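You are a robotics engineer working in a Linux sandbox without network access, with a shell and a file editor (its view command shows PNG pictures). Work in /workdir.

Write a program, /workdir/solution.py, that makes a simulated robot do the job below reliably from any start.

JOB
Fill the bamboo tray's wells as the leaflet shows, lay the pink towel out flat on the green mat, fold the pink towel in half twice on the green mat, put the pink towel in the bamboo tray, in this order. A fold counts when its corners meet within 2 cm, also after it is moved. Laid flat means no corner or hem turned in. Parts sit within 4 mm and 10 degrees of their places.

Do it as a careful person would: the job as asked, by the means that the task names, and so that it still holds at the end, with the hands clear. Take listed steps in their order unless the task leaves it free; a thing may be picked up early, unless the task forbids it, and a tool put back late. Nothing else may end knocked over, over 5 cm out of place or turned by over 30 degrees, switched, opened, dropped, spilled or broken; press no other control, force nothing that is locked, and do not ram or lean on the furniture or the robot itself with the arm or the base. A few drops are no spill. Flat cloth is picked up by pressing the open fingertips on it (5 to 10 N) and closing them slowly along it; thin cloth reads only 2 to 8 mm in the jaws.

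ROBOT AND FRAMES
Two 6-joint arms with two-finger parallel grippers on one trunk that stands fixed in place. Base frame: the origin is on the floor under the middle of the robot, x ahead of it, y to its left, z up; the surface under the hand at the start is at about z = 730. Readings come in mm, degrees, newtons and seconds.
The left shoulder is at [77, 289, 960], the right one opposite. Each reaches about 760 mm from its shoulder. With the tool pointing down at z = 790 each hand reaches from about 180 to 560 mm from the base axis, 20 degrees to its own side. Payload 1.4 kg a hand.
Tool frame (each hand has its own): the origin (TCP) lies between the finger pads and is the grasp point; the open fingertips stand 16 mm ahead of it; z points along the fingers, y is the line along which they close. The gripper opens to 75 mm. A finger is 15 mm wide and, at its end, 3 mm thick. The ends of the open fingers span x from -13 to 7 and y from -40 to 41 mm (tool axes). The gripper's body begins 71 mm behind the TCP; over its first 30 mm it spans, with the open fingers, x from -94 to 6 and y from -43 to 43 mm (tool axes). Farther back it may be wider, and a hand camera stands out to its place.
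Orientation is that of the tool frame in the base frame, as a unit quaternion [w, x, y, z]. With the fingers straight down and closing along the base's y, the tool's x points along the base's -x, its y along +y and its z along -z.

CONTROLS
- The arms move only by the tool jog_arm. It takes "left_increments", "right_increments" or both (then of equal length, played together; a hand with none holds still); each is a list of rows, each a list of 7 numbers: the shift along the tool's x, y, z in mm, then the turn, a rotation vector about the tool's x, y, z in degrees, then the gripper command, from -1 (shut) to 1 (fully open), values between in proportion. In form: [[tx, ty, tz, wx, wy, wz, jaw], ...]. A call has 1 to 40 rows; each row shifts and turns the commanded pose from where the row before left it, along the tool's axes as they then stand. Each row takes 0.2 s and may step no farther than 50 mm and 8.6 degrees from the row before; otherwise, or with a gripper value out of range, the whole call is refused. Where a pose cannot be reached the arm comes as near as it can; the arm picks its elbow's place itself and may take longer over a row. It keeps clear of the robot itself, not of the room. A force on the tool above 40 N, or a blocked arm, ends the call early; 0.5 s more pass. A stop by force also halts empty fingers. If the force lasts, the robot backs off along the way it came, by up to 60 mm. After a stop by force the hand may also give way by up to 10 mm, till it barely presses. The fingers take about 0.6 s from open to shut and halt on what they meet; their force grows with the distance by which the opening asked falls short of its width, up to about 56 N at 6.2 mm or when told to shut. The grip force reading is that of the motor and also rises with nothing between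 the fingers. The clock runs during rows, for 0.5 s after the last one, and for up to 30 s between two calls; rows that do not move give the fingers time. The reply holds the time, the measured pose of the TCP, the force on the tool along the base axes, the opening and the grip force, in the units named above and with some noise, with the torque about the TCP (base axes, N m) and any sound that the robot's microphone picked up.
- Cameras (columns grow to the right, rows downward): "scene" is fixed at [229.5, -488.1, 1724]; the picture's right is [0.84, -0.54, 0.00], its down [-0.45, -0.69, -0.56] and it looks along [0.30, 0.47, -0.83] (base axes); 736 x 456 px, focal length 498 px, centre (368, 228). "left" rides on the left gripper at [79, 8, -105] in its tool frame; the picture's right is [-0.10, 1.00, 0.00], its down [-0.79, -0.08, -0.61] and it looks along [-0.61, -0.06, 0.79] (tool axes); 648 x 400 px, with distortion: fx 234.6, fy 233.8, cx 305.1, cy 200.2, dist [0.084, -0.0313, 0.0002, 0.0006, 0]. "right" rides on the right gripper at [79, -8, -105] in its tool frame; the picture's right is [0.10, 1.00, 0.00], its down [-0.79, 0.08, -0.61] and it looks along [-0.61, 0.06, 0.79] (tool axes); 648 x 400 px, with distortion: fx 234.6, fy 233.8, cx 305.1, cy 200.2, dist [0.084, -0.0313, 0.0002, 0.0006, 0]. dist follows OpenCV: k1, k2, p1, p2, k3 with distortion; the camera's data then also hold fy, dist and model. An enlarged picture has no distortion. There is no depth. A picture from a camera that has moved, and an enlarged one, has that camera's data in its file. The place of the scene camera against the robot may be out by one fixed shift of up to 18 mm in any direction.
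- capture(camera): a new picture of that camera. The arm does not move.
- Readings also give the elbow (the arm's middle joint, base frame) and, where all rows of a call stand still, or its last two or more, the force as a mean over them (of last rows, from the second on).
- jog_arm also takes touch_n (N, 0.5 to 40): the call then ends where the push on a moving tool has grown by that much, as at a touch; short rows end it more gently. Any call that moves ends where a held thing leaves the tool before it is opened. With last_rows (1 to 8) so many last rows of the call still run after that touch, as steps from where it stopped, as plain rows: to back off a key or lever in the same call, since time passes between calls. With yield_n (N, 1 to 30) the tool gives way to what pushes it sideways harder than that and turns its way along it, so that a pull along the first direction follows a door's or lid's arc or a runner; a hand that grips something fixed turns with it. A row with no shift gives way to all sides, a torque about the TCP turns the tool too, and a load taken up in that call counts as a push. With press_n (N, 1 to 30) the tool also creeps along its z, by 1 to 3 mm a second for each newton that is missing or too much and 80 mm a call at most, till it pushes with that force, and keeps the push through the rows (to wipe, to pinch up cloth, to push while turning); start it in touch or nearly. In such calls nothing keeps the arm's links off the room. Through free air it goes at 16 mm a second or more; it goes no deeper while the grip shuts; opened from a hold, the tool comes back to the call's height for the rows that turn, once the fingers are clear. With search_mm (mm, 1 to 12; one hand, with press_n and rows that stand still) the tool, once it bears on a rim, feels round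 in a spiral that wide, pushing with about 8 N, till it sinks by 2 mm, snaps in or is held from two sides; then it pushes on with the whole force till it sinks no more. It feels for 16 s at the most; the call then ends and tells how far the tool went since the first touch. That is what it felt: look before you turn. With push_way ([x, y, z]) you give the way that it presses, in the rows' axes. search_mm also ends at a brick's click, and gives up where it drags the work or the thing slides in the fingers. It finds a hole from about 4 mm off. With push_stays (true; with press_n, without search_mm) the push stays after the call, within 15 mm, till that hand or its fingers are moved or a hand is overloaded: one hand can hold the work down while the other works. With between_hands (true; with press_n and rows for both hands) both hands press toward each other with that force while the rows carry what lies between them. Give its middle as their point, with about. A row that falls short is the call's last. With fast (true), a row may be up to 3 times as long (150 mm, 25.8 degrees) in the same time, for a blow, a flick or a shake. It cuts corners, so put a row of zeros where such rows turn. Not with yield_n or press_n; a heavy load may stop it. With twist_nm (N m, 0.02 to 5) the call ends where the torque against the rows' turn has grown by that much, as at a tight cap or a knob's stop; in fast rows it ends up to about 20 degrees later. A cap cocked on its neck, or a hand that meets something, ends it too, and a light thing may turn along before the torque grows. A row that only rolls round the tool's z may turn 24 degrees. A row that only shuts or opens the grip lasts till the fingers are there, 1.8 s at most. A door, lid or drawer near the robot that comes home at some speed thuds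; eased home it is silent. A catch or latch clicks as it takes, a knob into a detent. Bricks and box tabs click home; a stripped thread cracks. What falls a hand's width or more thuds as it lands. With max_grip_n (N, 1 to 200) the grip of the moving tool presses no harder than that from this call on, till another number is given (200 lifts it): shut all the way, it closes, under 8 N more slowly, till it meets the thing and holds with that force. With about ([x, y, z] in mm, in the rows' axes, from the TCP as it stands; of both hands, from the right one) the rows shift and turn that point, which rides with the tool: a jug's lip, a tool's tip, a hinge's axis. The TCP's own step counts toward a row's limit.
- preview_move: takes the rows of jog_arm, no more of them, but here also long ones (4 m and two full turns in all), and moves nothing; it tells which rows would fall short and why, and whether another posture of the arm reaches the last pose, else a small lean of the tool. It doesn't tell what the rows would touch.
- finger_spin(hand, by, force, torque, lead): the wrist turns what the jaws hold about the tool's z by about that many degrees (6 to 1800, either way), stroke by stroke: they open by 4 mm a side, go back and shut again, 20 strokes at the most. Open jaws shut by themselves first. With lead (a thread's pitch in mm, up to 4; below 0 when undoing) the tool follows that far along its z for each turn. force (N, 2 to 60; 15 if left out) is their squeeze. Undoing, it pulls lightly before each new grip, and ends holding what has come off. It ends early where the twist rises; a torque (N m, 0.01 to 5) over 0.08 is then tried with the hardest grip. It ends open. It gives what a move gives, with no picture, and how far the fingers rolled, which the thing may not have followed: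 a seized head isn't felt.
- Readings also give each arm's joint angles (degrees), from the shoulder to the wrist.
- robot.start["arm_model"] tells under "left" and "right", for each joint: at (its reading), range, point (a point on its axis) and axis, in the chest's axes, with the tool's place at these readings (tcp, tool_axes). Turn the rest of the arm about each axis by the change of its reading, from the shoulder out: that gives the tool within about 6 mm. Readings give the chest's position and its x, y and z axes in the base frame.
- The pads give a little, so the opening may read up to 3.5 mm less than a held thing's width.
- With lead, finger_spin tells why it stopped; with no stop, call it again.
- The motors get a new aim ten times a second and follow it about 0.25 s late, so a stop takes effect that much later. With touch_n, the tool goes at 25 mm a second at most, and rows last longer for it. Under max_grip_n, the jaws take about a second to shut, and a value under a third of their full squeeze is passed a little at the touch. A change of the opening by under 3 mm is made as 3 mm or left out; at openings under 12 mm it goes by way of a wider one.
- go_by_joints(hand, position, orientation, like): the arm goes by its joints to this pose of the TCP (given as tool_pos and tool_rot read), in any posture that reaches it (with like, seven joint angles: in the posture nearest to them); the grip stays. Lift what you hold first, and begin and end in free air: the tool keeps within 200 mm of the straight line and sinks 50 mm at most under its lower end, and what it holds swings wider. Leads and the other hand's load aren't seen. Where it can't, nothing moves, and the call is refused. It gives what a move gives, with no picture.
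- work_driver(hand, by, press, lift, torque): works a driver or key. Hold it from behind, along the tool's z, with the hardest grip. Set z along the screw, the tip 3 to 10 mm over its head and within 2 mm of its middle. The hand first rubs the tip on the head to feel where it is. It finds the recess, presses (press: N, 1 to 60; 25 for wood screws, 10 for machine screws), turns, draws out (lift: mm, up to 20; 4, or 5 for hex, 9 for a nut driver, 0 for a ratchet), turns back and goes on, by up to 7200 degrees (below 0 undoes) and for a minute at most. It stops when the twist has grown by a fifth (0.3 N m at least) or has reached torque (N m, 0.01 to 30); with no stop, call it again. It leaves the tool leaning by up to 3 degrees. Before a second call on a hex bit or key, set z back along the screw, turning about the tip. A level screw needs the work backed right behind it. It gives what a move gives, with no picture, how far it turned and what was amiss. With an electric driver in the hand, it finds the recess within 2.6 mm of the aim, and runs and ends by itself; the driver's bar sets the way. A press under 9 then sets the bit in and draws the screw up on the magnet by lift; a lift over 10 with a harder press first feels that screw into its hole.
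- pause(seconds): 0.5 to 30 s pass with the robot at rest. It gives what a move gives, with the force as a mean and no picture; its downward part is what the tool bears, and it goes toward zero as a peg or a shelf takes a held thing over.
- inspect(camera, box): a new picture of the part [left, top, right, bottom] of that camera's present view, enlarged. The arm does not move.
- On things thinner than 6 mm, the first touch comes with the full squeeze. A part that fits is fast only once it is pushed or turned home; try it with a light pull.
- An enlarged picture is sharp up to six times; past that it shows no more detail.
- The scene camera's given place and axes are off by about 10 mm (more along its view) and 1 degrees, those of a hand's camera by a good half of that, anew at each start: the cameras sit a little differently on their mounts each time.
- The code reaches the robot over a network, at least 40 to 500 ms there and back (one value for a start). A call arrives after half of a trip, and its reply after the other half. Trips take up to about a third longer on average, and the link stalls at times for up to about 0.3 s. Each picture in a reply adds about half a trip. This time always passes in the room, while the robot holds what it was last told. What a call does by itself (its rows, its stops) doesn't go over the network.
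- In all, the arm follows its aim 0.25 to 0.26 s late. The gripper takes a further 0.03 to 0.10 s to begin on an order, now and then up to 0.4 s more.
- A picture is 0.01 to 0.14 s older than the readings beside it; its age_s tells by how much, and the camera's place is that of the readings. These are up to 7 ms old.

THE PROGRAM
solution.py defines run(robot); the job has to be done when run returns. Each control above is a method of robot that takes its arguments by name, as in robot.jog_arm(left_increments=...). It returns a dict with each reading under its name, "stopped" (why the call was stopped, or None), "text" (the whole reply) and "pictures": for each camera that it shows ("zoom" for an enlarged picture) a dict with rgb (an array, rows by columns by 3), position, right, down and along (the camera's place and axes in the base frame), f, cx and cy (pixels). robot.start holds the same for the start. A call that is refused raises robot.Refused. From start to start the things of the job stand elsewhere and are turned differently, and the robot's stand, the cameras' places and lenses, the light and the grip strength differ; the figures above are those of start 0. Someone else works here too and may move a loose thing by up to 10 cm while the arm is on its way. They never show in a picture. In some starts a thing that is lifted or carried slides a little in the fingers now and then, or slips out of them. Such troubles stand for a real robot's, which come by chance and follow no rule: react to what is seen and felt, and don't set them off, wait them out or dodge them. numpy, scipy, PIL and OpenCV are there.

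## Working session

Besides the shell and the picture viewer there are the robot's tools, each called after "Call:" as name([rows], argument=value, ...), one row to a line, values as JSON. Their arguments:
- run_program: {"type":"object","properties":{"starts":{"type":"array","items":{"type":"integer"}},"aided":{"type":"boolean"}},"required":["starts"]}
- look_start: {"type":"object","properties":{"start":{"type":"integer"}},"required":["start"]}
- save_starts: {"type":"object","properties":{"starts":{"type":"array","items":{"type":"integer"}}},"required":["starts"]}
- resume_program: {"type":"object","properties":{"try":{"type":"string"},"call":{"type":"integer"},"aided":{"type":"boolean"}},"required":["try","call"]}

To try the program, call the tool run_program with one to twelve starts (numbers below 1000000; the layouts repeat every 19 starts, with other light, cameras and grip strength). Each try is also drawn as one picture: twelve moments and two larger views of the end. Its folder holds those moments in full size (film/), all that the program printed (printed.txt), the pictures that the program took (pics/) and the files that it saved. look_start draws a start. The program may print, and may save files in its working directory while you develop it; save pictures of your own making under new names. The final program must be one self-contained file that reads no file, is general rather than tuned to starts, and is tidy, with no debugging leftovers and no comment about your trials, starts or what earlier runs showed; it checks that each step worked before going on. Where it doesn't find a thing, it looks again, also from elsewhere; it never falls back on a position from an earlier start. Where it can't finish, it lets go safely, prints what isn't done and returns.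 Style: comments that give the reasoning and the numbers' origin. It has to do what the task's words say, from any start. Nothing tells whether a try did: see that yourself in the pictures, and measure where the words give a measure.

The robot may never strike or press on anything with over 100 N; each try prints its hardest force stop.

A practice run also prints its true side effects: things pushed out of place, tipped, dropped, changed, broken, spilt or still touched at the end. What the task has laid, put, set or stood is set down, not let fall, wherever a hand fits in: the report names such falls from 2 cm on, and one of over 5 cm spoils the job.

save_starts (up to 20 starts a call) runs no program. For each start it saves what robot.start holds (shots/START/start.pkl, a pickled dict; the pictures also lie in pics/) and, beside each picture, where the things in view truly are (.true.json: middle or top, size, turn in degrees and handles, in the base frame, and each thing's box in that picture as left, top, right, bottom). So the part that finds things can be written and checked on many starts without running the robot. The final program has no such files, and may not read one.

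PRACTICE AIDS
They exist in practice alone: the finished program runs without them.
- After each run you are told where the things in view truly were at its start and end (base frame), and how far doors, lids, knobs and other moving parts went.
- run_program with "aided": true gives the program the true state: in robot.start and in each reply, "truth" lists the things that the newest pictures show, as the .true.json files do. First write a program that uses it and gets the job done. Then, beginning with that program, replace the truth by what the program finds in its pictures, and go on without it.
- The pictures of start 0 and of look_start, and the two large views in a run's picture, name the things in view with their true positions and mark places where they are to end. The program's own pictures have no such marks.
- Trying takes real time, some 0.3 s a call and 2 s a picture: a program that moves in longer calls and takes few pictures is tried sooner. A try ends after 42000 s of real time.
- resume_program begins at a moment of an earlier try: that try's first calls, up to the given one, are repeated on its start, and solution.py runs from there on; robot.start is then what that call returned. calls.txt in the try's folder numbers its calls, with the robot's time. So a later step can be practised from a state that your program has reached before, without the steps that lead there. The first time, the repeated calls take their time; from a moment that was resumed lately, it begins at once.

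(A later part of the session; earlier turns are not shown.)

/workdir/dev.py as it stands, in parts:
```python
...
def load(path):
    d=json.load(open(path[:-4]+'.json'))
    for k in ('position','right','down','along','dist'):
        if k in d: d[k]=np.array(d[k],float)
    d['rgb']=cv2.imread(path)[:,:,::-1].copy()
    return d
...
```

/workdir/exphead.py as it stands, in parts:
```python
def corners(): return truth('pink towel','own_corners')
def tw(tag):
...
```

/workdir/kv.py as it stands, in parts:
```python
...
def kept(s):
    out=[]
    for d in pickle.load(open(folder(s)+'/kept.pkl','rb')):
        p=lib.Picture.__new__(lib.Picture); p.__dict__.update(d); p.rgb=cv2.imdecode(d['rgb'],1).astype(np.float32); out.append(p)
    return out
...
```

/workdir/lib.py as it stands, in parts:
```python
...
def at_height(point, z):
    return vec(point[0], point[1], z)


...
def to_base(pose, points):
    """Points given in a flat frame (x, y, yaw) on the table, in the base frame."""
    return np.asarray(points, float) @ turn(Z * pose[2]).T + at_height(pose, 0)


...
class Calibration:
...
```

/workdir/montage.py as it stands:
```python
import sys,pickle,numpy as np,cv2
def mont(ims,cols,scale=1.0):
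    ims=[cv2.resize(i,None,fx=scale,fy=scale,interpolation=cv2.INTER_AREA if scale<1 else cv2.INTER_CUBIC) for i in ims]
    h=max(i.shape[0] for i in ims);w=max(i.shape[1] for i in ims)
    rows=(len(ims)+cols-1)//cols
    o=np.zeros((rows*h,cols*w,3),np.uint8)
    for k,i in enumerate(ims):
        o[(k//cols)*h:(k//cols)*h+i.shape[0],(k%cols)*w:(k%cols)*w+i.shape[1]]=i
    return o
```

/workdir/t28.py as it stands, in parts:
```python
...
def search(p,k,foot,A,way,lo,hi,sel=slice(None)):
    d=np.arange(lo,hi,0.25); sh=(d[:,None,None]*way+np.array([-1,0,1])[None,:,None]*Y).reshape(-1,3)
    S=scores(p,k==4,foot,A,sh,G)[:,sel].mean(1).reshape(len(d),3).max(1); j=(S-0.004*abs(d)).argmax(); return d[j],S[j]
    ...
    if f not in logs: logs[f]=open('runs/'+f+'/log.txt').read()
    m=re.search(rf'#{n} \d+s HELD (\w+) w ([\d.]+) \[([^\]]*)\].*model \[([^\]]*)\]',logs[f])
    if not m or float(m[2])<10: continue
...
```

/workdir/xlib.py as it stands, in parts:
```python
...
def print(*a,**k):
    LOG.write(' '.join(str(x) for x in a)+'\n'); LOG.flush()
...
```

```bash
cd /workdir && cat > t57.py <<'E'
"""when did the tray (and other things) move"""
import pickle,glob,sys,numpy as np
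for r in sys.argv[1:]:
  for f in sorted(glob.glob(f'runs/{r}*/kept.pkl')):
    K=pickle.load(open(f,'rb')); last={}; out=[]
    for k in K:
        for t in k['truth'] or []:
            if t['name'] in('bamboo tray','green mat','leaflet') :
                key='centre' if 'centre' in t else 'top'
                c=np.array([*t[key],t.get('yaw',0)]); n=(t['name'],key)
                if n in last and (np.abs(c-last[n][0])>2).any(): out.append(f"  {n} #{last[n][1]}->{k['n']} {last[n][0]} -> {c} tilt {t.get('tilt')}")
                if n not in last or (np.abs(c-last[n][0])>2).any(): last[n]=[c,k['n']]
                else: last[n][1]=k['n']
    if out: print(f); print('\n'.join(out[:8]))
E
python t57.py 102 101 095 093
```

```text
runs/102_start47/kept.pkl
  ('bamboo tray', 'top') #232->234 [ 373. -305.  735.  -90.] -> [ 373. -314.  735.  -88.] tilt None
  ('bamboo tray', 'centre') #232->234 [ 400. -305.  743.  -90.] -> [ 399. -313.  743.  -88.] tilt 0
runs/102_start51/kept.pkl
  ('bamboo tray', 'top') #246->252 [ 323. -255.  735.  -90.] -> [ 320. -235.  735.  -96.] tilt None
  ('bamboo tray', 'centre') #246->252 [ 350. -255.  743.  -90.] -> [ 346. -238.  743.  -96.] tilt 0
  ('bamboo tray', 'top') #252->260 [ 320. -235.  735.  -96.] -> [ 274. -122.  814.  -96.] tilt None
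  ('bamboo tray', 'centre') #252->260 [ 346. -238.  743.  -96.] -> [ 301. -125.  810.  -96.] tilt 25
runs/102_start55/kept.pkl
  ('bamboo tray', 'top') #443->450 [ 423. -305.  735.  -90.] -> [ 410. -319.  735. -100.] tilt None
  ('bamboo tray', 'centre') #443->450 [ 450. -305.  743.  -90.] -> [ 436. -324.  743. -100.] tilt 0
  ('bamboo tray', 'top') #450->463 [ 410. -319.  735. -100.] -> [ 197. -134.  838.  -90.] tilt None
  ('bamboo tray', 'centre') #450->463 [ 436. -324.  743. -100.] -> [ 223. -134.  830.  -90.] tilt 33
  ('bamboo tray', 'top') #540->548 [ 197. -134.  838.  -90.] -> [ 197. -143.  838.  -90.] tilt None
  ('bamboo tray', 'centre') #540->548 [ 223. -134.  830.  -90.] -> [ 224. -143.  830.  -90.] tilt 33
  ('bamboo tray', 'top') #662->670 [ 197. -143.  838.  -90.] -> [ 200. -143.  837.  -90.] tilt None
  ('bamboo tray', 'top') #691->699 [ 200. -143.  837.  -90.] -> [ 201. -147.  836.  -90.] tilt None
runs/102_start58/kept.pkl
  ('bamboo tray', 'top') #709->715 [ 324. -155.  735.  -90.] -> [ 329. -148.  735.  -87.] tilt None
  ('bamboo tray', 'centre') #709->715 [ 350. -155.  743.  -90.] -> [ 355. -147.  743.  -87.] tilt 0
  ('bamboo tray', 'top') #715->723 [ 329. -148.  735.  -87.] -> [ 469. -106.  735.  -96.] tilt None
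  ('bamboo tray', 'centre') #715->723 [ 355. -147.  743.  -87.] -> [ 495. -109.  743.  -96.] tilt 0
  ('leaflet', 'centre') #715->723 [697. 117. 863. -89.] -> [742. 125. 863. -81.] tilt 0
  ('bamboo tray', 'top') #728->735 [ 469. -106.  735.  -96.] -> [ 464.  -94.  735. -102.] tilt None
  ('bamboo tray', 'centre') #728->735 [ 495. -109.  743.  -96.] -> [ 490.  -99.  743. -102.] tilt 0
  ('bamboo tray', 'top') #735->742 [ 464.  -94.  735. -102.] -> [ 398. -123.  740.   -4.] tilt None
runs/101_start48/kept.pkl
  ('bamboo tray', 'top') #498->504 [ 323. -255.  735.  -90.] -> [ 323. -259.  735.  -89.] tilt None
  ('bamboo tray', 'centre') #498->504 [ 350. -255.  743.  -90.] -> [ 350. -259.  743.  -89.] tilt 0
runs/095_start23/kept.pkl
  ('bamboo tray', 'top') #210->215 [ 423. -218.  735. -175.] -> [ 437. -218.  735. -178.] tilt None
  ('bamboo tray', 'centre') #210->215 [ 425. -244.  743. -175.] -> [ 438. -245.  743. -178.] tilt 0
runs/093_start0/kept.pkl
  ('bamboo tray', 'top') #63->66 [ 424. -255.  735.  -90.] -> [ 440. -256.  735.  -91.] tilt None
  ('bamboo tray', 'centre') #63->66 [ 450. -255.  743.  -90.] -> [ 466. -257.  743.  -91.] tilt 0
  ('bamboo tray', 'top') #66->72 [ 440. -256.  735.  -91.] -> [ 444. -256.  735.  -91.] tilt None
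  ('bamboo tray', 'centre') #66->72 [ 466. -257.  743.  -91.] -> [ 470. -256.  743.  -91.] tilt 0
```

```bash
cd /workdir && ./lg 102_start51 . 210 | sed -n '/^#228 /,/^#260 /p' | grep -v TOWEL | head -50
```

```text
#228 331s   jog 5  r [265.6, 170.6, 780.1] F[0.5, 0.5, -1.0] w2.5 g55.3 
#229 337s   jog 28  r [301.4, -116.7, 755.4] F[-0.9, -0.3, 1.7] w2.3 g54.7 
#230 348s   jog 3  r [302.7, -116.0, 755.2] F[-2.8, -1.5, 1.1] w36.3 g0.1 
#231 350s   jog 8  r [302.8, -127.8, 814.4] F[-0.4, -0.2, -1.2] w36.3 g0.0 
#232 352s   jog 5  r [304.1, -128.0, 888.2] F[0.3, -0.4, -1.6] w36.3 g0.0 
#233 356s   jog 19  l [235.1, 215.6, 1037.9] F[0.2, -0.9, -1.0] w75.0 g0.1 r [254.4, -394.9, 982.2] F[-0.3, 0.3, -0.8] w36.3 g0.1 
#235 359s   jog 9  l [191.1, 44.5, 975.4] F[-0.6, 2.7, -0.1] w75.0 g0.1 r [255.5, -393.0, 980.2] F[-0.5, 0.4, 0.3] w36.3 g0.0 
#236 359s SHEET 0 area 60 L [157. 395.] W [329. 259.] gaps [11. 44.  4. 18.] wav 22.8 mid [365.  37.] dir 65
#236 359s PAIR -13.4 [519.6 106.2 735. ] [ 343.2 -202.8  735. ] True [0.0, 0.0]
#237 361s   jog 4  r [255.2, -394.0, 979.8] F[1.7, -1.1, 0.4] w36.3 g0.0 
#238 364s   jog 14  l [497.3, 99.3, 841.2] F[-4.1, 2.1, 0.2] w75.0 g0.1 
#239 364s shift [ 0 -1] 0.4 0.7
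#240 367s   jog 6  l [494.3, 98.2, 762.9] F[-1.5, 0.9, 0.6] w44.1 g0.0 
#241 369s   jog 8 {'press_n': 8, 'push_way': [0.256, 0.0, 0.967]} l [493.5, 97.5, 748.0] F[-1.8, 2.1, 11.5] w44.1 g0.0 
#242 371s   jog 8 {'press_n': 8, 'push_way': [0.254, 0.001, 0.967]} l [494.0, 97.3, 749.2] F[-1.5, 1.3, 8.1] w44.1 g0.1 
#242 371s PINCH left pressed [-1.2  0.2  6.8] w 44.1  c3[ 8. 32.  3.]
#243 375s   jog 8 {'press_n': 8, 'push_way': [0.256, 0.0, 0.967]} l [495.5, 95.8, 748.6] F[1.8, -0.9, 9.8] w3.8 g55.1 
#244 375s PINCH left shut [ 0.4 -1.5  6.3] w 3.8  c3[ 7. 18.  3.]
#245 378s   jog 12  r [352.8, -165.3, 843.7] F[2.3, 0.4, 0.9] w75.0 g0.1 
#246 378s shift [-10  23] 0.9 0.6
#247 380s   jog 6  r [346.0, -142.5, 765.4] F[-0.2, -0.6, 0.7] w44.1 g0.0 
#248 381s   jog 1  r [347.2, -141.5, 764.5] F[1.1, -0.8, 1.4] w44.1 g0.1 
#249 384s   jog 8 {'press_n': 8, 'push_way': [0.262, 0.004, 0.965]} r [348.7, -140.9, 753.9] F[-3.4, -1.3, 9.4] w43.9 g0.1 
#250 386s   jog 8 {'press_n': 8, 'push_way': [0.262, 0.002, 0.965]} r [348.6, -141.1, 754.0] F[-1.1, -0.7, 9.2] w43.9 g0.1 
#250 386s PINCH right pressed [0.8 0.7 9.2] w 43.9  c2[-47. -22.  36.]
#251 388s   jog 8 {'press_n': 8, 'push_way': [0.262, 0.002, 0.965]} r [354.3, -136.4, 753.5] F[-0.5, -0.8, 9.4] w8.9 g44.8 
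#252 388s PINCH right shut [7.  5.8 8.6] w 8.9  c2[-35.  14.  49.]
#252 388s SPREAD True 326.0 [32, (44, 54), 42] A
#253 391s   jog 6  l [495.1, 96.7, 786.4] F[0.4, -0.1, -2.0] w3.6 g55.2 r [353.7, -135.6, 789.5] F[1.1, -0.2, -7.9] w8.6 g41.6 
#254 396s   jog 25  l [227.1, 311.3, 1037.3] F[1.2, -2.4, 1.5] w3.4 g55.1 r [225.4, 0.8, 1038.2] F[1.4, 4.6, 1.9] w4.0 g17.5 ['heard: thud']
#254 396s SPAN hang 318.3 (3.4, 55.1, -2.4) (4.0, 17.5, 4.6)
#255 401s   jog 21  l [536.2, 304.1, 754.2] F[-4.4, -4.0, 0.7] w3.4 g54.5 r [532.3, -6.2, 759.2] F[-0.3, 2.3, 1.8] w4.0 g16.9 
#255 401s SPAN laid 321.1 (3.4, 54.5, -4.0) (4.0, 16.9, 2.3)
#256 412s   jog 3  l [535.1, 317.6, 755.6] F[3.4, -0.7, 4.0] w39.5 g0.1 r [532.7, -21.6, 757.5] F[0.1, -0.3, 3.5] w39.9 g0.0 
#257 414s   jog 8  l [524.5, 305.0, 810.5] F[0.7, -0.8, -1.8] w39.5 g0.0 r [513.1, -12.7, 809.6] F[1.3, -0.6, -1.5] w40.1 g0.0 
#258 416s   jog 5  l [527.2, 302.3, 887.1] F[1.1, 0.2, -0.9] w39.5 g0.1 r [514.0, -10.0, 886.1] F[0.5, 0.7, -1.4] w40.1 g0.1 
#259 420s   jog 19  l [296.3, 187.0, 1024.8] F[3.0, -1.0, 1.0] w74.5 g0.1 r [255.0, -397.6, 982.6] F[0.8, 1.0, 0.0] w40.1 g0.1 
#261 424s   jog 10  l [253.4, 95.3, 1039.9] F[0.2, 0.7, -1.1] w74.5 g0.2 r [256.7, -396.5, 977.6] F[0.2, -0.1, -0.5] w40.1 g0.0 
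#262 424s SHEET 0 area 107 L [396. 400.] W [251. 272.] gaps [4. 9. 0. 4.] wav 8.7 mid [415. 138.] dir 89
#262 424s PAIR 66.8 [282.4 337.2 735. ] [287.9 -54.  735. ] False [5.0, 5.0]
#262 424s PAIR 36.9 [551.  334.4 735. ] [546.1 -73.  735. ] True [0.0, 5.0]
#263 425s   jog 4  r [257.1, -397.2, 978.5] F[-1.8, -0.4, -1.1] w40.1 g0.1 
#264 428s   jog 12  l [287.8, 312.4, 843.7] F[-0.6, -0.3, 0.6] w74.5 g0.1 
#265 428s shift [0 1] 0.1 0.7
#266 431s   jog 6  l [284.5, 313.5, 762.6] F[-0.2, -1.1, 1.1] w43.5 g0.1 
#267 431s   jog 1  l [287.7, 313.5, 763.9] F[1.3, 0.4, -1.4] w43.5 g0.0 
#268 434s   jog 8 {'press_n': 8, 'push_way': [0.179, 0.001, 0.984]} l [287.4, 313.5, 755.9] F[-0.8, 0.2, 2.6] w43.5 g0.2 
#269 436s   jog 8 {'press_n': 8, 'push_way': [0.183, 0.001, 0.983]} l [287.3, 313.7, 748.4] F[-1.2, 0.0, 8.5] w43.5 g0.1 
#270 438s   jog 8 {'press_n': 8, 'push_way': [0.183, 0.001, 0.983]} l [287.3, 313.7, 748.3] F[-0.9, 0.1, 8.7] w43.5 g0.0 
#270 438s PINCH left pressed [0.9 0.7 4.7] w 43.5  c0[-18.  30.   1.]
```

```bash
cd /workdir && ./lg 102_start55 . 210 | sed -n '/^#436 /,/^#460 /p' | grep -v TOWEL | head -50
```

```text
#436 825s   jog 6  l [442.3, 118.8, 766.7] F[-0.4, -0.1, 1.7] w34.3 g0.1 
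#437 826s   jog 1  l [442.7, 117.5, 766.5] F[-1.4, 1.7, 0.7] w34.3 g0.1 
#438 828s   jog 8 {'press_n': 8, 'push_way': [0.254, -0.003, 0.967]} l [445.1, 116.1, 751.3] F[-3.4, 0.4, 13.5] w34.2 g0.1 
#439 830s   jog 8 {'press_n': 8, 'push_way': [0.26, -0.002, 0.966]} l [445.3, 115.9, 752.2] F[-0.8, 0.8, 9.0] w34.2 g0.0 
#439 830s PINCH left pressed [ 1.7 -1.5  5.8] w 34.2  c2[-116.   20.   10.] c1[-119.  -30.    3.]
#440 838s   jog 8 {'press_n': 8, 'push_way': [0.26, -0.002, 0.966]} l [447.4, 114.4, 751.4] F[0.4, -0.9, 10.0] w6.6 g22.3 
#441 838s PINCH left shut [ 4.1 -3.1  5. ] w 6.6  c2[-110.   27.    6.] c1[-122.  -26.    3.]
#442 841s   jog 10  r [311.9, -218.4, 841.1] F[0.9, -0.9, 0.7] w74.5 g0.0 
#443 841s shift [ 5 10] 0.8 0.7
#444 843s   jog 6  r [315.3, -208.2, 763.1] F[0.1, 0.6, 2.7] w34.5 g0.0 
#445 844s   jog 1  r [318.8, -207.2, 763.3] F[-1.8, -0.2, 1.0] w34.5 g0.1 
#446 844s   jog 1  r [316.7, -208.5, 762.8] F[1.6, 0.8, -2.1] w34.5 g0.0 
#447 847s   jog 8 {'press_n': 8, 'push_way': [0.262, 0.001, 0.965]} r [316.4, -208.5, 750.6] F[-0.8, -0.3, 3.4] w34.5 g0.0 
#448 849s   jog 8 {'press_n': 8, 'push_way': [0.26, 0.001, 0.966]} r [316.3, -208.4, 749.6] F[-0.6, 0.2, 9.4] w34.6 g0.0 
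#448 849s PINCH right pressed [-0.9 -0.7  6.7] w 34.6  c3[-74. -30.  17.] c0[-101.  -29.   -4.]
#449 852s   jog 8 {'press_n': 8, 'push_way': [0.259, 0.002, 0.966]} r [318.3, -208.5, 749.3] F[-0.2, 0.6, 9.7] w9.8 g39.2 
#450 852s PINCH right shut [ 1.4 -0.3  6.6] w 9.8  c3[-80. -28.  14.] c0[-107.  -24.   -5.]
#450 852s SPREAD True 326.0 [27, (34, 44, 54), 35] B
#451 854s   jog 6  l [446.4, 115.4, 791.6] F[-0.1, -0.5, -2.5] w6.5 g20.5 r [321.4, -206.6, 789.9] F[1.4, -0.2, -4.9] w6.2 g19.7 
#452 859s   jog 23  l [254.4, 312.2, 1041.7] F[1.5, -0.4, 0.7] w6.4 g20.5 r [258.6, -33.7, 1035.6] F[1.3, 2.8, -2.1] w4.8 g53.8 
#452 859s SPAN hang 339.7 (6.4, 20.5, -0.4) (4.8, 53.8, 2.8)
#453 862s   jog 20  l [364.5, 313.3, 944.3] F[1.5, 0.5, 1.1] w6.4 g20.4 r [361.6, -49.0, 945.8] F[2.1, 2.5, 1.6] w0.0 g40.8 ['stopped in row 9 (right hand): the held thing left the tool; the commanded pose is n
#454 865s   jog 14  r [237.4, -396.7, 976.5] F[1.3, -0.8, 1.1] w0.0 g41.2 
#455 871s   jog 25  l [313.7, 426.0, 757.8] F[0.1, -0.6, 2.6] w2.8 g53.4 
#456 872s   jog 3  l [316.1, 426.9, 757.4] F[0.2, 0.2, 1.4] w35.8 g0.2 
#457 875s   jog 8  l [314.7, 439.1, 816.9] F[0.0, -0.4, -1.7] w35.8 g0.0 
#458 876s   jog 5  l [314.5, 438.3, 891.0] F[0.2, -0.5, -1.3] w35.8 g0.0 
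#459 878s   jog 3  r [236.4, -396.5, 976.3] F[-1.8, 1.6, -1.0] w44.0 g0.0 
#460 880s   jog 8  r [232.1, -395.9, 1035.3] F[1.4, 0.4, -2.0] w44.0 g0.1 
```

```bash
cd /workdir && cat t55.py; python t55.py 095 102
```

```text
"""flip table"""
import re,glob,sys,numpy as np
def nums(s): return [float(x) for x in re.findall(r'-?\d+\.?\d*',re.sub(r'np\.float64|c\d\[','[',s))]
rows=[]
for f in sorted(sum((glob.glob(f'runs/{r}_*/log.txt') for r in sys.argv[1:]),[])):
    L=[l.split(' ',2)[-1] for l in open(f).read().split('\n')]
    for i,l in enumerate(L):
        if l.startswith('Q unrolled'):
            g=lambda key:next((x[len(key):] for x in L[i::-1] if x.startswith(key)),'')
            P,S=nums(g('PINCH left pressed')),nums(g('PINCH left shut')); E=nums(g('END')); U=nums(l)
            F=[nums(x[2:]) for x in L[:i] if x.startswith('F1')][-2:]; sh=nums(g('SHEET 1'))
            top=lambda A: A[4:7] if A[6]>=A[9] else A[7:10]
            bot=lambda A: A[7:10] if A[6]>=A[9] else A[4:7]
            try: print(f"{f.split('/')[1][1:].replace('start',''):6s} L{sh[1]:.0f},{sh[2]:.0f} W{sh[3]:.0f},{sh[4]:.0f} F",*[f'{a:.0f},{b:.0f}' for a,b in F],'| P',f'{P[4]:.0f},{P[5]:.0f} {P[7]:.0f},{P[8]:.0f} S {S[4]:.0f},{S[5]:.0f} {S[7]:.0f},{S[8]:.0f} dS {S[0]:.0f},{S[1]:.0f} w{S[3]}','W',g('W ').split()[0],f'| E sw{E[2]:.0f} {E[3]:.0f},{E[4]:.0f} {E[5]:.0f},{E[6]:.0f} | U',*[f'{U[k]:.0f},{U[k+1]:.0f}' for k in (3,6,9)],f'm{U[12]:.0f}')
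            except Exception as e: print(f,e)
95_19  L414,404 W150,151 F -1,-11 2,-5 | P -50,-30 -55,-28 S -44,-23 -46,-30 dS -2,-0 w8.9 W 8.6 | E sw2 -3,10 -5,-1 | U -1,-10 3,-3 -11,1 m15
95_20  L407,411 W135,148 F -3,11 0,-8 | P -47,-28 -56,-24 S -37,-30 -45,-31 dS -2,-1 w8.5 W 6.8 | E sw3 1,10 0,2 | U 0,-7 0,-2 -10,6 m16
95_21  L412,411 W145,144 F 0,-9 4,-6 | P -46,-29 -51,-25 S -43,-14 -41,-24 dS -6,0 w6.4 W 4.0 | E sw4 -0,9 -0,-0 | U 0,-9 -186,-27 -33,0 m188
95_23  L417,407 W143,144 F 4,-11 10,-2 | P -51,-19 -50,-29 S -38,-31 -40,-27 dS -4,4 w9.9 W 6.4 | E sw2 -2,13 2,3 | U 4,-10 -1,-7 -7,-4 m13
95_26  L413,409 W142,139 F -8,17 6,-7 | P -39,-29 -56,-20 S -29,-26 -45,-25 dS -3,6 w6.6 W 5.9 | E sw3 -4,13 1,5 | U 6,-8 -9,14 -1,1 m27
95_27  L415,407 W140,143 F 3,-7 7,-6 | P -51,-31 -58,-24 S -46,-25 -51,-25 dS -2,-1 w8.7 W 8.1 | E sw4 -0,11 2,4 | U 2,-7 -11,6 1,2 m18
95_31  L412,410 W148,147 F -2,-8 5,-6 | P -47,-29 -53,-25 S -43,-20 -45,-22 dS -3,1 w9.7 W 7.9 | E sw2 3,7 0,-0 | U -2,-8 -13,3 3,2 m16
95_32  L412,406 W144,147 F -8,13 4,-6 | P -40,-29 -52,-19 S -28,-30 -33,-28 dS -4,6 w7.0 W 6.2 | E sw3 -2,8 1,1 | U 4,-6 -3,-5 -10,6 m18
95_33  L413,406 W145,145 F -2,-11 4,-8 | P -50,-30 -57,-25 S -47,-19 -51,-23 dS -2,-0 w8.6 W 7.2 | E sw7 2,12 1,2 | U -1,-10 2,-4 -13,0 m15
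95_36  L412,409 W146,144 F 0,-16 2,-12 | P -45,-28 -57,-25 S -35,-25 -46,-28 dS -4,3 w8.6 W 6.8 | E sw3 -1,16 -2,1 | U 0,-14 -6,-11 -14,1 m21
02_45  L415,402 W146,150 F -4,-15 1,-10 | P -46,-30 -56,-30 S -44,-9 -47,-24 dS -2,-1 w9.5 W 8.0 | E sw0 -5,11 -10,-4 | U -5,-15 19,0 -4,3 m28
02_45  L410,415 W147,147 F 3,-7 -3,-10 | P -51,-28 -58,-25 S -45,-27 -47,-32 dS -2,0 w8.2 W 6.5 | E sw-1 -2,11 -5,2 | U -3,-9 6,3 -7,4 m15
02_45  L412,399 W145,146 F 1,-10 0,-21 | P -46,-29 -55,-29 S -42,-22 -48,-29 dS -2,0 w9.0 W 7.5 | E sw0 7,21 5,-1 | U 2,21 2,12 -15,15 m21
02_47  L406,400 W151,148 F -1,15 0,-8 | P -38,-32 -52,-29 S -22,-23 -37,-36 dS -6,6 w8.4 W 7.7 | E sw6 -1,10 -2,3 | U 0,-7 5,-12 -8,-3 m16
02_47  L410,399 W140,138 F 0,-14 -6,-14 | P -43,-28 -56,-28 S -29,-31 -41,-39 dS -4,3 w10.8 W 10.2 | E sw2 -1,13 -8,1 | U -7,-12 -6,-10 -25,-2 m25
02_48  L413,412 W138,139 F 0,-9 4,-9 | P -47,-28 -56,-24 S -36,-30 -43,-27 dS -3,5 w10.3 W 6.7 | E sw2 -1,9 -2,-0 | U 0,-9 -3,-3 -11,4 m17
02_48  L412,414 W141,139 F 5,-9 -4,-8 | P -43,-29 -53,-25 S -41,-3 -44,-19 dS -4,0 w8.5 W 7.2 | E sw2 -1,10 -4,3 | U -4,-7 24,6 3,13 m31
02_50  L411,417 W146,146 F 0,-6 4,-8 | P -47,-29 -55,-25 S -39,-27 -42,-27 dS -2,2 w10.4 W 7.0 | E sw5 5,10 4,4 | U -1,-7 0,-7 -12,-2 m13
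02_50  L415,409 W142,141 F -1,-13 1,-7 | P -43,-26 -55,-25 S -33,-17 -29,-31 dS -1,-1 w8.7 W 7.6 | E sw6 -2,9 -1,2 | U 0,-7 26,3 4,11 m28
02_50  L415,398 W151,146 F -2,-18 0,-7 | P -36,-28 -54,-27 S -32,1 -46,-20 dS -2,4 w10.4 W 8.1 | E sw2 -3,7 -3,0 | U 1,-6 -1,1 -14,17 m27
02_53  L415,407 W141,143 F 3,-12 5,-10 | P -43,-30 -52,-25 S -37,-23 -45,-20 dS -5,-0 w9.5 W 6.8 | E sw5 1,15 3,3 | U 2,-12 7,-7 -10,-3 m17
02_53  L415,413 W147,145 F 4,-6 -2,-9 | P -47,-31 -54,-27 S -36,-23 -44,-9 dS -3,-0 w8.8 W 7.6 | E sw2 0,10 -2,2 | U 22,13 -2,-8 3,18 m32
02_53  L413,412 W142,148 F -3,-14 3,-9 | P -44,-30 -54,-28 S -19,-32 -43,-11 dS -3,-2 w8.6 W 7.6 | E sw2 -1,17 -6,3 | U -5,-14 22,-7 -3,-3 m27
02_54  L415,409 W144,145 F -1,-5 -3,-8 | P -52,-27 -57,-28 S -49,-21 -48,-31 dS -4,-2 w8.8 W 8.5 | E sw2 -3,7 -6,0 | U -2,-6 6,-3 -11,0 m17
02_54  L410,406 W141,141 F -2,-12 3,-8 | P -52,-28 -60,-25 S -35,-34 -39,-31 dS -2,1 w8.2 W 6.5 | E sw1 -3,14 -5,2 | U -3,-12 -10,-6 -19,0 m20
02_55  L411,411 W139,141 F -1,-8 2,-6 | P -50,-29 -56,-27 S -47,-18 -48,-28 dS -3,-2 w8.8 W 7.2 | E sw-3 -2,8 -3,1 | U -1,-7 0,-6 -17,-4 m17
02_55  L399,419 W138,138 F -3,-9 0,-14 | P -37,-27 -42,-29 S -28,-20 -21,-34 dS 1,9 w8.1 W 7.5 | E sw-3 -2,11 -5,3 | U -3,-8 25,-4 3,-8 m28
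02_55  L414,411 W145,141 F 3,-8 -2,-10 | P -46,-30 -54,-28 S -44,-22 -47,-29 dS -3,-1 w8.1 W 7.2 | E sw1 -2,11 -4,1 | U -1,-10 7,-3 -10,2 m18
```

```bash
cd /workdir && cat > t58.py <<'E'
"""face up before each fold, and the flip's outcome"""
import re,glob,sys,numpy as np
def nums(s): return [float(x) for x in re.findall(r'-?\d+\.?\d*',re.sub(r'np\.float64|c\d\[','[',s))]
for f in sorted(sum((glob.glob(f'runs/{r}_*/log.txt') for r in sys.argv[1:]),[])):
    L=[l.split(' ',2)[-1] for l in open(f).read().split('\n')]
    for i,l in enumerate(L):
        if l.startswith('Q unrolled'):
            j=max(k for k in range(i) if L[k].startswith('LEAN'))
            j=max(k for k in range(j) if L[k].startswith('TOWEL seen'))
            C=np.array(nums(L[j])[:12]).reshape(4,3); w=np.cross(C[1]-C[0],C[2]-C[1])[2]>0
            nr=int(np.argmin(C[:,0]+C[:,1]))
            g=lambda key:next((x[len(key):] for x in L[i::-1] if x.startswith(key)),'')
            U=nums(l)
            print(f.split('/')[1][1:].replace('start',''),'ccw' if w else 'cw ','near-right c%d'%nr,re.sub(r'\s+',' ',g('PINCH left shut').split('w')[1]),'| U',*[f'{U[k]:.0f},{U[k+1]:.0f}' for k in (3,6,9)],f'm{U[12]:.0f}')
E
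python t58.py 095 101 102
```

```text
95_19 ccw near-right c1  8.9 c2[-44. -23. 3.] c1[-46. -30. 7.] | U -1,-10 3,-3 -11,1 m15
95_20 ccw near-right c1  8.5 c2[-37. -30. 3.] c1[-45. -31. 7.] | U 0,-7 0,-2 -10,6 m16
95_21 ccw near-right c1  6.4 c2[-43. -14. 7.] c1[-41. -24. 5.] | U 0,-9 -186,-27 -33,0 m188
95_23 ccw near-right c1  9.9 c2[-38. -31. 11.] c1[-40. -27. 27.] | U 4,-10 -1,-7 -7,-4 m13
95_26 ccw near-right c1  6.6 c2[-29. -26. 6.] c1[-45. -25. 11.] | U 6,-8 -9,14 -1,1 m27
95_27 ccw near-right c1  8.7 c2[-46. -25. 3.] c1[-51. -25. 8.] | U 2,-7 -11,6 1,2 m18
95_31 ccw near-right c1  9.7 c2[-43. -20. 3.] c1[-45. -22. 9.] | U -2,-8 -13,3 3,2 m16
95_32 ccw near-right c1  7.0 c2[-28. -30. 3.] c1[-33. -28. 13.] | U 4,-6 -3,-5 -10,6 m18
95_33 ccw near-right c1  8.6 c2[-47. -19. 3.] c1[-51. -23. 9.] | U -1,-10 2,-4 -13,0 m15
95_36 ccw near-right c1  8.6 c2[-35. -25. 8.] c1[-46. -28. 17.] | U 0,-14 -6,-11 -14,1 m21
01_38 ccw near-right c1  11.6 c2[-36. -39. 3.] c1[-45. -35. 4.] | U 0,-9 9,-14 -1,-6 m17
01_38 ccw near-right c3  11.7 c0[-37. -39. 3.] c3[-47. -36. 8.] | U -2,-13 10,-20 3,-10 m22
01_39 ccw near-right c3  10.0 c0[-45. -33. 3.] c3[-48. -34. 9.] | U 26,-3 -3,-9 8,-2 m30
01_40 ccw near-right c1  9.5 c2[-39. -30. 3.] c1[-46. -24. 4.] | U 1,-10 22,-10 9,-2 m24
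01_40 ccw near-right c3  8.4 c0[-39. -26. 4.] c3[-45. -20. 13.] | U 2,-11 -12,-9 3,-11 m16
01_41 ccw near-right c1  8.4 c2[-37. -28. 5.] c1[-42. -31. 18.] | U 2,-7 18,-4 4,-4 m18
01_41 ccw near-right c3  9.6 c0[-41. -22. 3.] c3[-49. -30. 11.] | U 9,-26 -5,-21 -10,-20 m28
01_43 ccw near-right c1  10.8 c2[-42. -14. 3.] c1[-47. -28. 7.] | U -1,-13 9,-13 -9,-7 m19
01_44 ccw near-right c1  11.8 c2[-36. -35. 3.] c1[-44. -37. 8.] | U -1,-22 10,-13 -4,-6 m22
01_46 ccw near-right c1  9.1 c2[-44. -8. 3.] c1[-41. -33. 3.] | U 1,-4 -88,8 -63,-7 m90
01_46 ccw near-right c3  9.8 c0[-45. -22. 3.] c3[-54. -18. 6.] | U 1,-12 21,-9 7,-1 m23
01_47 ccw near-right c1  8.9 c2[-46. -4. 8.] c1[-45. -18. 10.] | U -1,-16 5,-14 -14,-9 m20
01_49 ccw near-right c1  7.3 c2[-40. -29. 3.] c1[-47. -27. 7.] | U 1,-8 -3,-7 -16,-6 m17
01_49 ccw near-right c3  9.3 c0[-39. -6. 3.] c3[-45. -36. 3.] | U -2,-7 10,-7 1,-2 m12
02_45 ccw near-right c1  9.5 c2[-44. -9. 14.] c1[-47. -24. 11.] | U -5,-15 19,0 -4,3 m28
02_45 ccw near-right c3  8.2 c0[-45. -27. 3.] c3[-47. -32. 10.] | U -3,-9 6,3 -7,4 m15
02_45 ccw near-right c1  9.0 c2[-42. -22. 3.] c1[-48. -29. 13.] | U 2,21 2,12 -15,15 m21
02_47 ccw near-right c1  8.4 c2[-22. -23. 3.] c1[-37. -36. 3.] | U 0,-7 5,-12 -8,-3 m16
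02_47 ccw near-right c3  10.8 c0[-29. -31. 4.] c3[-41. -39. 9.] | U -7,-12 -6,-10 -25,-2 m25
02_48 ccw near-right c1  10.3 c2[-36. -30. 8.] c1[-43. -27. 11.] | U 0,-9 -3,-3 -11,4 m17
02_48 ccw near-right c3  8.5 c0[-41. -3. 2.] c3[-44. -19. 11.] | U -4,-7 24,6 3,13 m31
02_50 ccw near-right c1  10.4 c2[-39. -27. 5.] c1[-42. -27. 10.] | U -1,-7 0,-7 -12,-2 m13
02_50 ccw near-right c3  8.7 c0[-33. -17. 8.] c3[-29. -31. 25.] | U 0,-7 26,3 4,11 m28
02_50 cw  near-right c2  10.4 c1[-32. 1. 10.] c2[-46. -20. 14.] | U 1,-6 -1,1 -14,17 m27
02_53 ccw near-right c1  9.5 c2[-37. -23. 3.] c1[-45. -20. 11.] | U 2,-12 7,-7 -10,-3 m17
02_53 ccw near-right c3  8.8 c3[-36. -23. 19.] c0[-44. -9. 3.] | U 22,13 -2,-8 3,18 m32
02_53 ccw near-right c1  8.6 c1[-19. -32. 26.] c2[-43. -11. 5.] | U -5,-14 22,-7 -3,-3 m27
02_54 ccw near-right c1  8.8 c2[-49. -21. 3.] c1[-48. -31. 8.] | U -2,-6 6,-3 -11,0 m17
02_54 ccw near-right c3  8.2 c0[-35. -34. 7.] c3[-39. -31. 11.] | U -3,-12 -10,-6 -19,0 m20
02_55 ccw near-right c1  8.8 c2[-47. -18. 3.] c1[-48. -28. 13.] | U -1,-7 0,-6 -17,-4 m17
02_55 ccw near-right c3  8.1 c0[-28. -20. 21.] c3[-21. -34. 37.] | U -3,-8 25,-4 3,-8 m28
02_55 ccw near-right c1  8.1 c2[-44. -22. 3.] c1[-47. -29. 10.] | U -1,-10 7,-3 -10,2 m18
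```

```bash
cd /workdir && cat kv.py | head -40; cat > t59.py <<'E'
"""at the END look: where the held corners are, against the outcome"""
import pickle,glob,sys,numpy as np
from lib import *
def corners(k):
    for t in k['truth']:
        if t['name']=='pink towel' and 'own_corners' in t: return np.array(t['own_corners'],float)
def matc(k):
    for t in k['truth']:
        if t['name']=='green mat' and 'top' in t: return np.array(t['top'],float)
for r in sys.argv[1:]:
  for f in sorted(glob.glob(f'runs/{r}_*/kept.pkl')):
    K=pickle.load(open(f,'rb'))
    for i,k in enumerate(K):
        if k['tag']=='end':
            u=next((x for x in K[i:] if x['tag']=='unrolled'),None)
            if u is None: continue
            C=corners(k); U=corners(u); mat=k['state'][Calibration.MAT]
            cal=lambda C:to_base(mat,C-at_height(matc(k),0))
            C,U=cal(C),cal(U); o=np.argsort(C[:,2]); L1,L2=o[:2]
            if U[L1,2]>U[L2,2]: L1,L2=L2,L1
            L3,L4=sorted(o[2:],key=lambda j:U[j,2])
            t=k['tip']; g=lambda P:f'({P[1]:4.0f},{P[0]:4.0f},{P[2]:3.0f})'
            print(f.split('/')[1][1:].replace('start',''),i,'w',k['width'],'END L3',g(C[L3]-t),'L4',g(C[L4]-t),'L2',g(C[L2]-t),'| U L3',g(U[L3]-t),'L4',g(U[L4]-t),'L2',g(U[L2]-t),f'| {(U[L3]-U[L2])[1]:.0f} {(U[L4]-U[L2])[1]:.0f}')
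E
python t59.py 095 102
```

```text
"""kept.pkl viewer: kv.py run [sel] [cols] [width]; sel = tag names or indices (comma list, a:b ranges)"""
import sys,pickle,glob,numpy as np,cv2
import lib
from montage import mont
def folder(s):
    g=sorted(glob.glob('/workdir/runs/*'+s)) if not s[0].isdigit() or '_' not in s else sorted(glob.glob('/workdir/runs/'+s))
    return g[-1]
def kept(s):
    out=[]
    for d in pickle.load(open(folder(s)+'/kept.pkl','rb')):
        p=lib.Picture.__new__(lib.Picture); p.__dict__.update(d); p.rgb=cv2.imdecode(d['rgb'],1).astype(np.float32); out.append(p)
    return out
def u8(a): return np.ascontiguousarray(np.clip(a,0,255).astype(np.uint8))
def save(name,rgb): cv2.imwrite('/workdir/v/'+name+'.png',u8(rgb)[:,:,::-1])
def tr(p,name,key='centre'):
    for t in p.truth or []:
        if t['name']==name and key in t: return np.array(t[key])
def label(im,text):
    im=u8(im); cv2.putText(im,text,(4,16),0,0.55,(0,0,0),3); cv2.putText(im,text,(4,16),0,0.55,(255,255,0),1); return im
def select(K,sel):
    idx=[]
    for s in sel.split(','):
        if ':' in s: idx+=list(range(len(K)))[slice(*[int(x) if x else None for x in s.split(':')])]
        elif s.lstrip('-').isdigit(): idx.append(int(s)%len(K))
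        else: idx+=[i for i,p in enumerate(K) if p.tag.startswith(s)]
    return sorted(set(idx))
if __name__=='__main__':
    K=kept(sys.argv[1])
    if len(sys.argv)<3: print(' '.join(f'{i}:{p.tag}#{p.n}' for i,p in enumerate(K))); sys.exit()
    idx=select(K,sys.argv[2]); cols=int(sys.argv[3]) if len(sys.argv)>3 else 3; w=int(sys.argv[4]) if len(sys.argv)>4 else 500
    save('a',mont([label(cv2.resize(K[i].rgb,None,fx=w/K[i].rgb.shape[1],fy=w/K[i].rgb.shape[1],interpolation=cv2.INTER_AREA),f'{i} {K[i].tag} #{K[i].n}') for i in idx],cols))
95_19 112 w 8.6 END L3 ( -22, -52, 10) L4 ( -27, -51, -1) L2 (  57, -63,-27) | U L3 (  76, -56,-18) L4 (  62, -53,-13) L2 (  72, -63,-28) | 4 -10
95_20 113 w 6.8 END L3 ( -26, -45, 19) L4 ( -33, -35,  9) L2 (  59, -60,-27) | U L3 (  73, -55,-15) L4 (  63, -48,-13) L2 (  73, -60,-27) | -0 -10
95_21 98 w 4.0 END L3 (-130, -82,-16) L4 ( -27, -39, 15) L2 (  56, -52,-25) | U L3 (-122, -82,-17) L4 (  29, -43, 12) L2 (  62, -50,-25) | -184 -33
95_23 97 w 6.4 END L3 (   6, -51, 25) L4 ( -22, -50,  7) L2 (  53, -60,-25) | U L3 (  56, -58,-18) L4 (  50, -55, -9) L2 (  61, -61,-25) | -5 -11
95_26 101 w 5.9 END L3 ( -20, -35, 14) L4 (  -7, -49, 18) L2 (  59, -61,-24) | U L3 (  54, -42, -9) L4 (  62, -55, -6) L2 (  69, -64,-23) | -15 -7
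95_27 97 w 8.1 END L3 ( -28, -45, -5) L4 ( -21, -51, -1) L2 (  57, -62,-26) | U L3 (  51, -55,-12) L4 (  63, -59,-11) L2 (  64, -68,-26) | -13 -1
95_31 97 w 7.9 END L3 ( -26, -45,  3) L4 (  -4, -53, 12) L2 (  54, -59,-26) | U L3 (  48, -49,-12) L4 (  64, -49,-11) L2 (  59, -60,-26) | -11 5
95_32 136 w 6.2 END L3 (  -7, -46, 19) L4 ( -29, -39, 12) L2 (  59, -54,-22) | U L3 (  69, -47,-11) L4 (  62, -36, -9) L2 (  76, -47,-23) | -7 -14
95_33 104 w 7.2 END L3 ( -14, -54,  9) L4 ( -24, -48,  1) L2 (  58, -58,-28) | U L3 (  68, -50,-15) L4 (  53, -48,-14) L2 (  66, -56,-28) | 3 -12
95_36 106 w 6.8 END L3 (  -7, -52, 16) L4 ( -19, -43,  9) L2 (  56, -63,-27) | U L3 (  65, -59,-21) L4 (  57, -47,-13) L2 (  71, -62,-28) | -6 -14
02_45 108 w 7.8 END L3 (  -6, -47, 24) L4 (  -8, -42, 11) L2 (  41, -62,-25) | U L3 (  69, -50,-25) L4 (  46, -47,-14) L2 (  45, -65,-26) | 24 1
02_45 139 w 6.5 END L3 ( -17, -50, 20) L4 ( -27, -45, 12) L2 (  54, -62,-24) | U L3 (  69, -58,-13) L4 (  56, -57, -9) L2 (  59, -70,-24) | 9 -4
02_45 190 w 7.5 END L3 (  -4, -47, 27) L4 ( -19, -45,  7) L2 (  57, -62,-28) | U L3 (  65, -52,-22) L4 (  48, -49,-12) L2 (  62, -64,-31) | 2 -15
02_47 128 w 7.6 END L3 ( -23, -47,  7) L4 ( -28, -28, -4) L2 (  51, -54,-27) | U L3 (  65, -56,-17) L4 (  51, -47,-14) L2 (  59, -51,-27) | 5 -8
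02_47 213 w 10.1 END L3 ( -17, -53, 18) L4 ( -19, -40,  9) L2 (  56, -60,-28) | U L3 (  70, -62,-15) L4 (  51, -54,-11) L2 (  69, -64,-28) | 1 -18
02_48 137 w 6.7 END L3 (  -8, -53, 11) L4 ( -15, -49, 11) L2 (  53, -59,-24) | U L3 (  65, -52,-16) L4 (  57, -45,-12) L2 (  68, -58,-27) | -3 -11
02_48 174 w 7.2 END L3 ( -17, -37, 23) L4 ( -22, -37, -1) L2 (  39, -60,-27) | U L3 (  69, -49,-22) L4 (  48, -42,-12) L2 (  40, -62,-27) | 28 7
02_50 105 w 7.0 END L3 (  -6, -51, 11) L4 ( -15, -47, 10) L2 (  52, -55,-29) | U L3 (  59, -51,-21) L4 (  47, -46,-17) L2 (  58, -51,-29) | 1 -11
02_50 135 w 7.6 END L3 (   1, -40, 31) L4 ( -10, -37, 13) L2 (  45, -59,-22) | U L3 (  72, -50,-21) L4 (  50, -43,-11) L2 (  46, -61,-25) | 26 4
02_50 179 w 8.1 END L3 (  17, -48, 23) L4 (   3, -33,  3) L2 (  59, -55,-19) | U L3 (  73, -48, -9) L4 (  59, -33, -3) L2 (  75, -55,-22) | -2 -16
02_53 118 w 6.7 END L3 (  -3, -53,  9) L4 ( -17, -45,  6) L2 (  55, -52,-26) | U L3 (  69, -44,-20) L4 (  52, -40,-16) L2 (  64, -49,-28) | 5 -12
02_53 148 w 7.6 END L3 (  -7, -31, 31) L4 ( -23, -40,  3) L2 (  45, -64,-27) | U L3 (  69, -48,-28) L4 (  50, -44,-14) L2 (  46, -70,-27) | 23 4
02_53 188 w 7.6 END L3 ( -16, -39, 26) L4 ( -16, -45,  2) L2 (  46, -56,-27) | U L3 (  78, -47,-30) L4 (  53, -45,-14) L2 (  52, -56,-30) | 26 1
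02_54 138 w 8.5 END L3 ( -24, -53,  8) L4 ( -26, -51, -4) L2 (  52, -63,-22) | U L3 (  70, -60,-21) L4 (  53, -58,-16) L2 (  62, -63,-28) | 8 -9
02_54 182 w 6.5 END L3 (  -9, -50, 18) L4 ( -22, -45, 18) L2 (  59, -59,-25) | U L3 (  67, -60,-13) L4 (  58, -55,-10) L2 (  75, -66,-25) | -8 -17
02_55 106 w 7.0 END L3 ( -24, -53, 11) L4 ( -28, -48, -2) L2 (  58, -57,-25) | U L3 (  79, -55,-21) L4 (  62, -53,-14) L2 (  78, -56,-27) | 1 -16
02_55 185 w 7.5 END L3 (  14, -32, 43) L4 (   0, -29, 27) L2 (  47, -59,-22) | U L3 (  78, -57,-14) L4 (  56, -60, -6) L2 (  50, -60,-21) | 28 6
02_55 240 w 7.0 END L3 ( -24, -50, 12) L4 ( -28, -44,  3) L2 (  51, -64,-21) | U L3 (  67, -63,-22) L4 (  50, -57,-15) L2 (  59, -70,-26) | 8 -9
```

```bash
cd /workdir && cat > t59.py <<'E'
"""flip: where the left end is before / shut / END / unrolled, against the outcome"""
import pickle,glob,sys,numpy as np,re
from lib import *
def corners(k):
    for t in k['truth']:
        if t['name']=='pink towel' and 'own_corners' in t: return np.array(t['own_corners'],float)
def matc(k):
    for t in k['truth']:
        if t['name']=='green mat' and 'top' in t: return np.array(t['top'],float)
rows=[]
for r in sys.argv[1:]:
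  for f in sorted(glob.glob(f'runs/{r}_*/kept.pkl')):
    K=pickle.load(open(f,'rb')); log=open(f.replace('kept.pkl','log.txt')).read().split('\n')
    for i,k in enumerate(K):
        if k['tag']=='end':
            u=next((x for x in K[i:] if x['tag']=='unrolled'),None)
            s=next(x for x in K[i::-1] if x['tag']=='shut'); b=next(x for x in K[i::-1] if x['tag']=='cloth')
            if u is None: continue
            mat=k['state'][Calibration.MAT]; cal=lambda k:to_base(mat,corners(k)-at_height(matc(k),0))
            B,S,C,U=cal(b),cal(s),cal(k),cal(u); o=np.argsort(C[:,2]); L1,L2=o[:2]
            if U[L1,2]>U[L2,2]: L1,L2=L2,L1
            L3,L4=sorted(o[2:],key=lambda j:U[j,2])
            if B[L3,2]<B[L4,2]: L3,L4=L4,L3
            t=k['tip']; t0=s['tip']
            W=next(l for l in log if re.match(r'#\d+ \d+s W ',l) and int(l.split()[0][1:])>=k['n'])
            fin=next(l for l in log[log.index(W)::-1] if '  jog' in l); 
            first=next(l for l in log if l.startswith(f"#{k['n']-1} ") and '  jog' in l)
            py=lambda l:float(re.search(r' l \[([^\]]*)\]',l).group(1).split(',')[1])
            d=py(fin)-py(first); y=lambda A:(A[L1,1]+A[L2,1])/2
            row=[y(S)-y(B),y(C)-y(B),y(U)-y(B),t0[1]-(B[L3,1]+B[L4,1])/2,y(C)-t[1],d,U[L3,1]-t[1]-d,U[L4,1]-t[1]-d,U[L3,1]-y(U),U[L4,1]-y(U)]
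            rows.append(row); print(f.split('/')[1][1:].replace('start',''),'w',s['width'],k['width'],'left end moved: shut %4.0f END %4.0f U %4.0f | inset %3.0f | end-tip %3.0f last move %3.0f | flap %3.0f %3.0f | out %3.0f %3.0f'%tuple(row))
E
python t59.py 095 101 102
```

```text
95_19 w 8.9 8.6 left end moved: shut  -10 END  -10 U    4 | inset  31 | end-tip  58 last move  14 | flap  62  48 | out   3 -11
95_20 w 8.5 6.8 left end moved: shut  -10 END  -10 U    4 | inset  28 | end-tip  59 last move  12 | flap  51  61 | out -10  -0
95_21 w 6.4 4.0 left end moved: shut  -15 END  -15 U   -9 | inset  25 | end-tip  56 last move  10 | flap  19 -132 | out -33 -184
95_23 w 9.9 6.4 left end moved: shut  -13 END  -12 U   -4 | inset  30 | end-tip  51 last move   6 | flap  50  44 | out  -3  -9
95_26 w 6.6 5.9 left end moved: shut  -10 END  -10 U   -0 | inset  33 | end-tip  56 last move  13 | flap  41  49 | out -12  -4
95_27 w 8.7 8.1 left end moved: shut  -14 END  -14 U   -7 | inset  29 | end-tip  56 last move   9 | flap  54  42 | out   0 -12
95_31 w 9.7 7.9 left end moved: shut  -17 END  -17 U  -12 | inset  28 | end-tip  55 last move   6 | flap  58  42 | out   4 -12
95_32 w 7.0 6.2 left end moved: shut  -10 END  -10 U    6 | inset  31 | end-tip  58 last move  12 | flap  56  49 | out  -5 -12
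95_33 w 8.6 7.2 left end moved: shut  -10 END  -10 U   -2 | inset  28 | end-tip  58 last move  11 | flap  58  42 | out   2 -13
95_36 w 8.6 6.8 left end moved: shut  -12 END  -12 U    3 | inset  34 | end-tip  56 last move  14 | flap  51  44 | out  -6 -14
01_38 w 11.6 7.5 left end moved: shut  -18 END  -18 U   -9 | inset  36 | end-tip  55 last move   8 | flap  66  56 | out   9  -1
01_38 w 11.7 7.4 left end moved: shut  -18 END  -19 U   -7 | inset  37 | end-tip  55 last move  12 | flap  66  59 | out  11   4
01_39 w 10.0 7.2 left end moved: shut  -18 END  -18 U  -16 | inset  30 | end-tip  47 last move  -4 | flap  81  63 | out  28  10
01_40 w 9.5 7.4 left end moved: shut  -18 END  -17 U  -14 | inset  34 | end-tip  54 last move   7 | flap  60  73 | out   8  22
01_40 w 8.4 6.7 left end moved: shut  -15 END  -16 U   -6 | inset  28 | end-tip  55 last move   9 | flap  59  43 | out   3 -13
01_41 w 8.4 8.0 left end moved: shut  -25 END  -25 U  -21 | inset  29 | end-tip  48 last move   1 | flap  68  54 | out  17   3
01_41 w 9.6 7.6 left end moved: shut  -22 END  -19 U  -14 | inset  29 | end-tip  52 last move   6 | flap  64  44 | out  12  -8
01_43 w 10.8 7.2 left end moved: shut  -21 END  -19 U   -6 | inset  33 | end-tip  62 last move  14 | flap  71  53 | out  10  -8
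01_44 w 11.8 7.6 left end moved: shut  -17 END  -14 U    2 | inset  34 | end-tip  62 last move  14 | flap  74  60 | out  10  -3
01_46 w 9.1 8.4 left end moved: shut  -24 END  -23 U  -18 | inset  31 | end-tip  44 last move  -8 | flap  -7 -32 | out -64 -88
01_46 w 9.8 7.0 left end moved: shut  -22 END  -22 U  -21 | inset  33 | end-tip  45 last move  -1 | flap  68  54 | out  20   7
01_47 w 8.9 7.8 left end moved: shut  -20 END  -20 U   -4 | inset  30 | end-tip  56 last move  12 | flap  65  46 | out   6 -13
01_49 w 7.3 6.5 left end moved: shut  -11 END  -11 U    3 | inset  31 | end-tip  63 last move  16 | flap  45  58 | out -17  -4
01_49 w 9.3 8.5 left end moved: shut  -22 END  -21 U  -13 | inset  34 | end-tip  49 last move   7 | flap  61  53 | out  11   2
02_45 w 9.5 7.8 left end moved: shut  -25 END  -25 U  -21 | inset  28 | end-tip  44 last move   1 | flap  68  45 | out  22  -1
02_45 w 8.2 6.5 left end moved: shut  -13 END  -13 U   -6 | inset  26 | end-tip  55 last move  11 | flap  57  44 | out   8  -5
02_45 w 9.0 7.5 left end moved: shut  -12 END  -12 U   -7 | inset  31 | end-tip  59 last move   3 | flap  62  45 | out   1 -16
02_47 w 8.4 7.6 left end moved: shut  -14 END  -14 U   -7 | inset  38 | end-tip  52 last move  11 | flap  41  54 | out  -8   5
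02_47 w 10.8 10.1 left end moved: shut  -11 END  -10 U    3 | inset  33 | end-tip  59 last move  19 | flap  51  32 | out  -2 -22
02_48 w 10.3 6.7 left end moved: shut  -11 END  -11 U    4 | inset  33 | end-tip  53 last move   8 | flap  57  49 | out  -3 -11
02_48 w 8.5 7.2 left end moved: shut  -26 END  -26 U  -24 | inset  28 | end-tip  41 last move  -1 | flap  70  49 | out  26   5
02_50 w 10.4 7.0 left end moved: shut  -12 END  -12 U   -7 | inset  31 | end-tip  52 last move   6 | flap  53  41 | out   1 -12
02_50 w 8.7 7.6 left end moved: shut  -27 END  -26 U  -24 | inset  25 | end-tip  44 last move   2 | flap  70  48 | out  26   4
02_50 w 10.4 8.1 left end moved: shut   -9 END   -9 U    7 | inset  32 | end-tip  59 last move  12 | flap  61  46 | out  -2 -16
02_53 w 9.5 6.7 left end moved: shut  -15 END  -15 U   -6 | inset  28 | end-tip  54 last move   7 | flap  62  45 | out   6 -11
02_53 w 8.8 7.6 left end moved: shut  -22 END  -21 U  -20 | inset  29 | end-tip  46 last move   0 | flap  68  49 | out  22   3
02_53 w 8.6 7.6 left end moved: shut  -20 END  -20 U  -15 | inset  23 | end-tip  49 last move   5 | flap  73  48 | out  24  -1
02_54 w 8.8 8.5 left end moved: shut  -16 END  -16 U   -6 | inset  28 | end-tip  54 last move  10 | flap  60  43 | out   7 -10
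02_54 w 8.2 6.5 left end moved: shut  -11 END  -11 U    5 | inset  30 | end-tip  60 last move  14 | flap  53  43 | out  -9 -18
02_55 w 8.8 7.0 left end moved: shut  -13 END  -12 U    8 | inset  29 | end-tip  59 last move  13 | flap  66  49 | out   0 -17
02_55 w 8.1 7.5 left end moved: shut   -6 END   -4 U   -1 | inset  25 | end-tip  48 last move   1 | flap  77  55 | out  26   4
02_55 w 8.1 7.0 left end moved: shut  -13 END  -13 U   -6 | inset  31 | end-tip  52 last move  10 | flap  57  40 | out   8  -9
```

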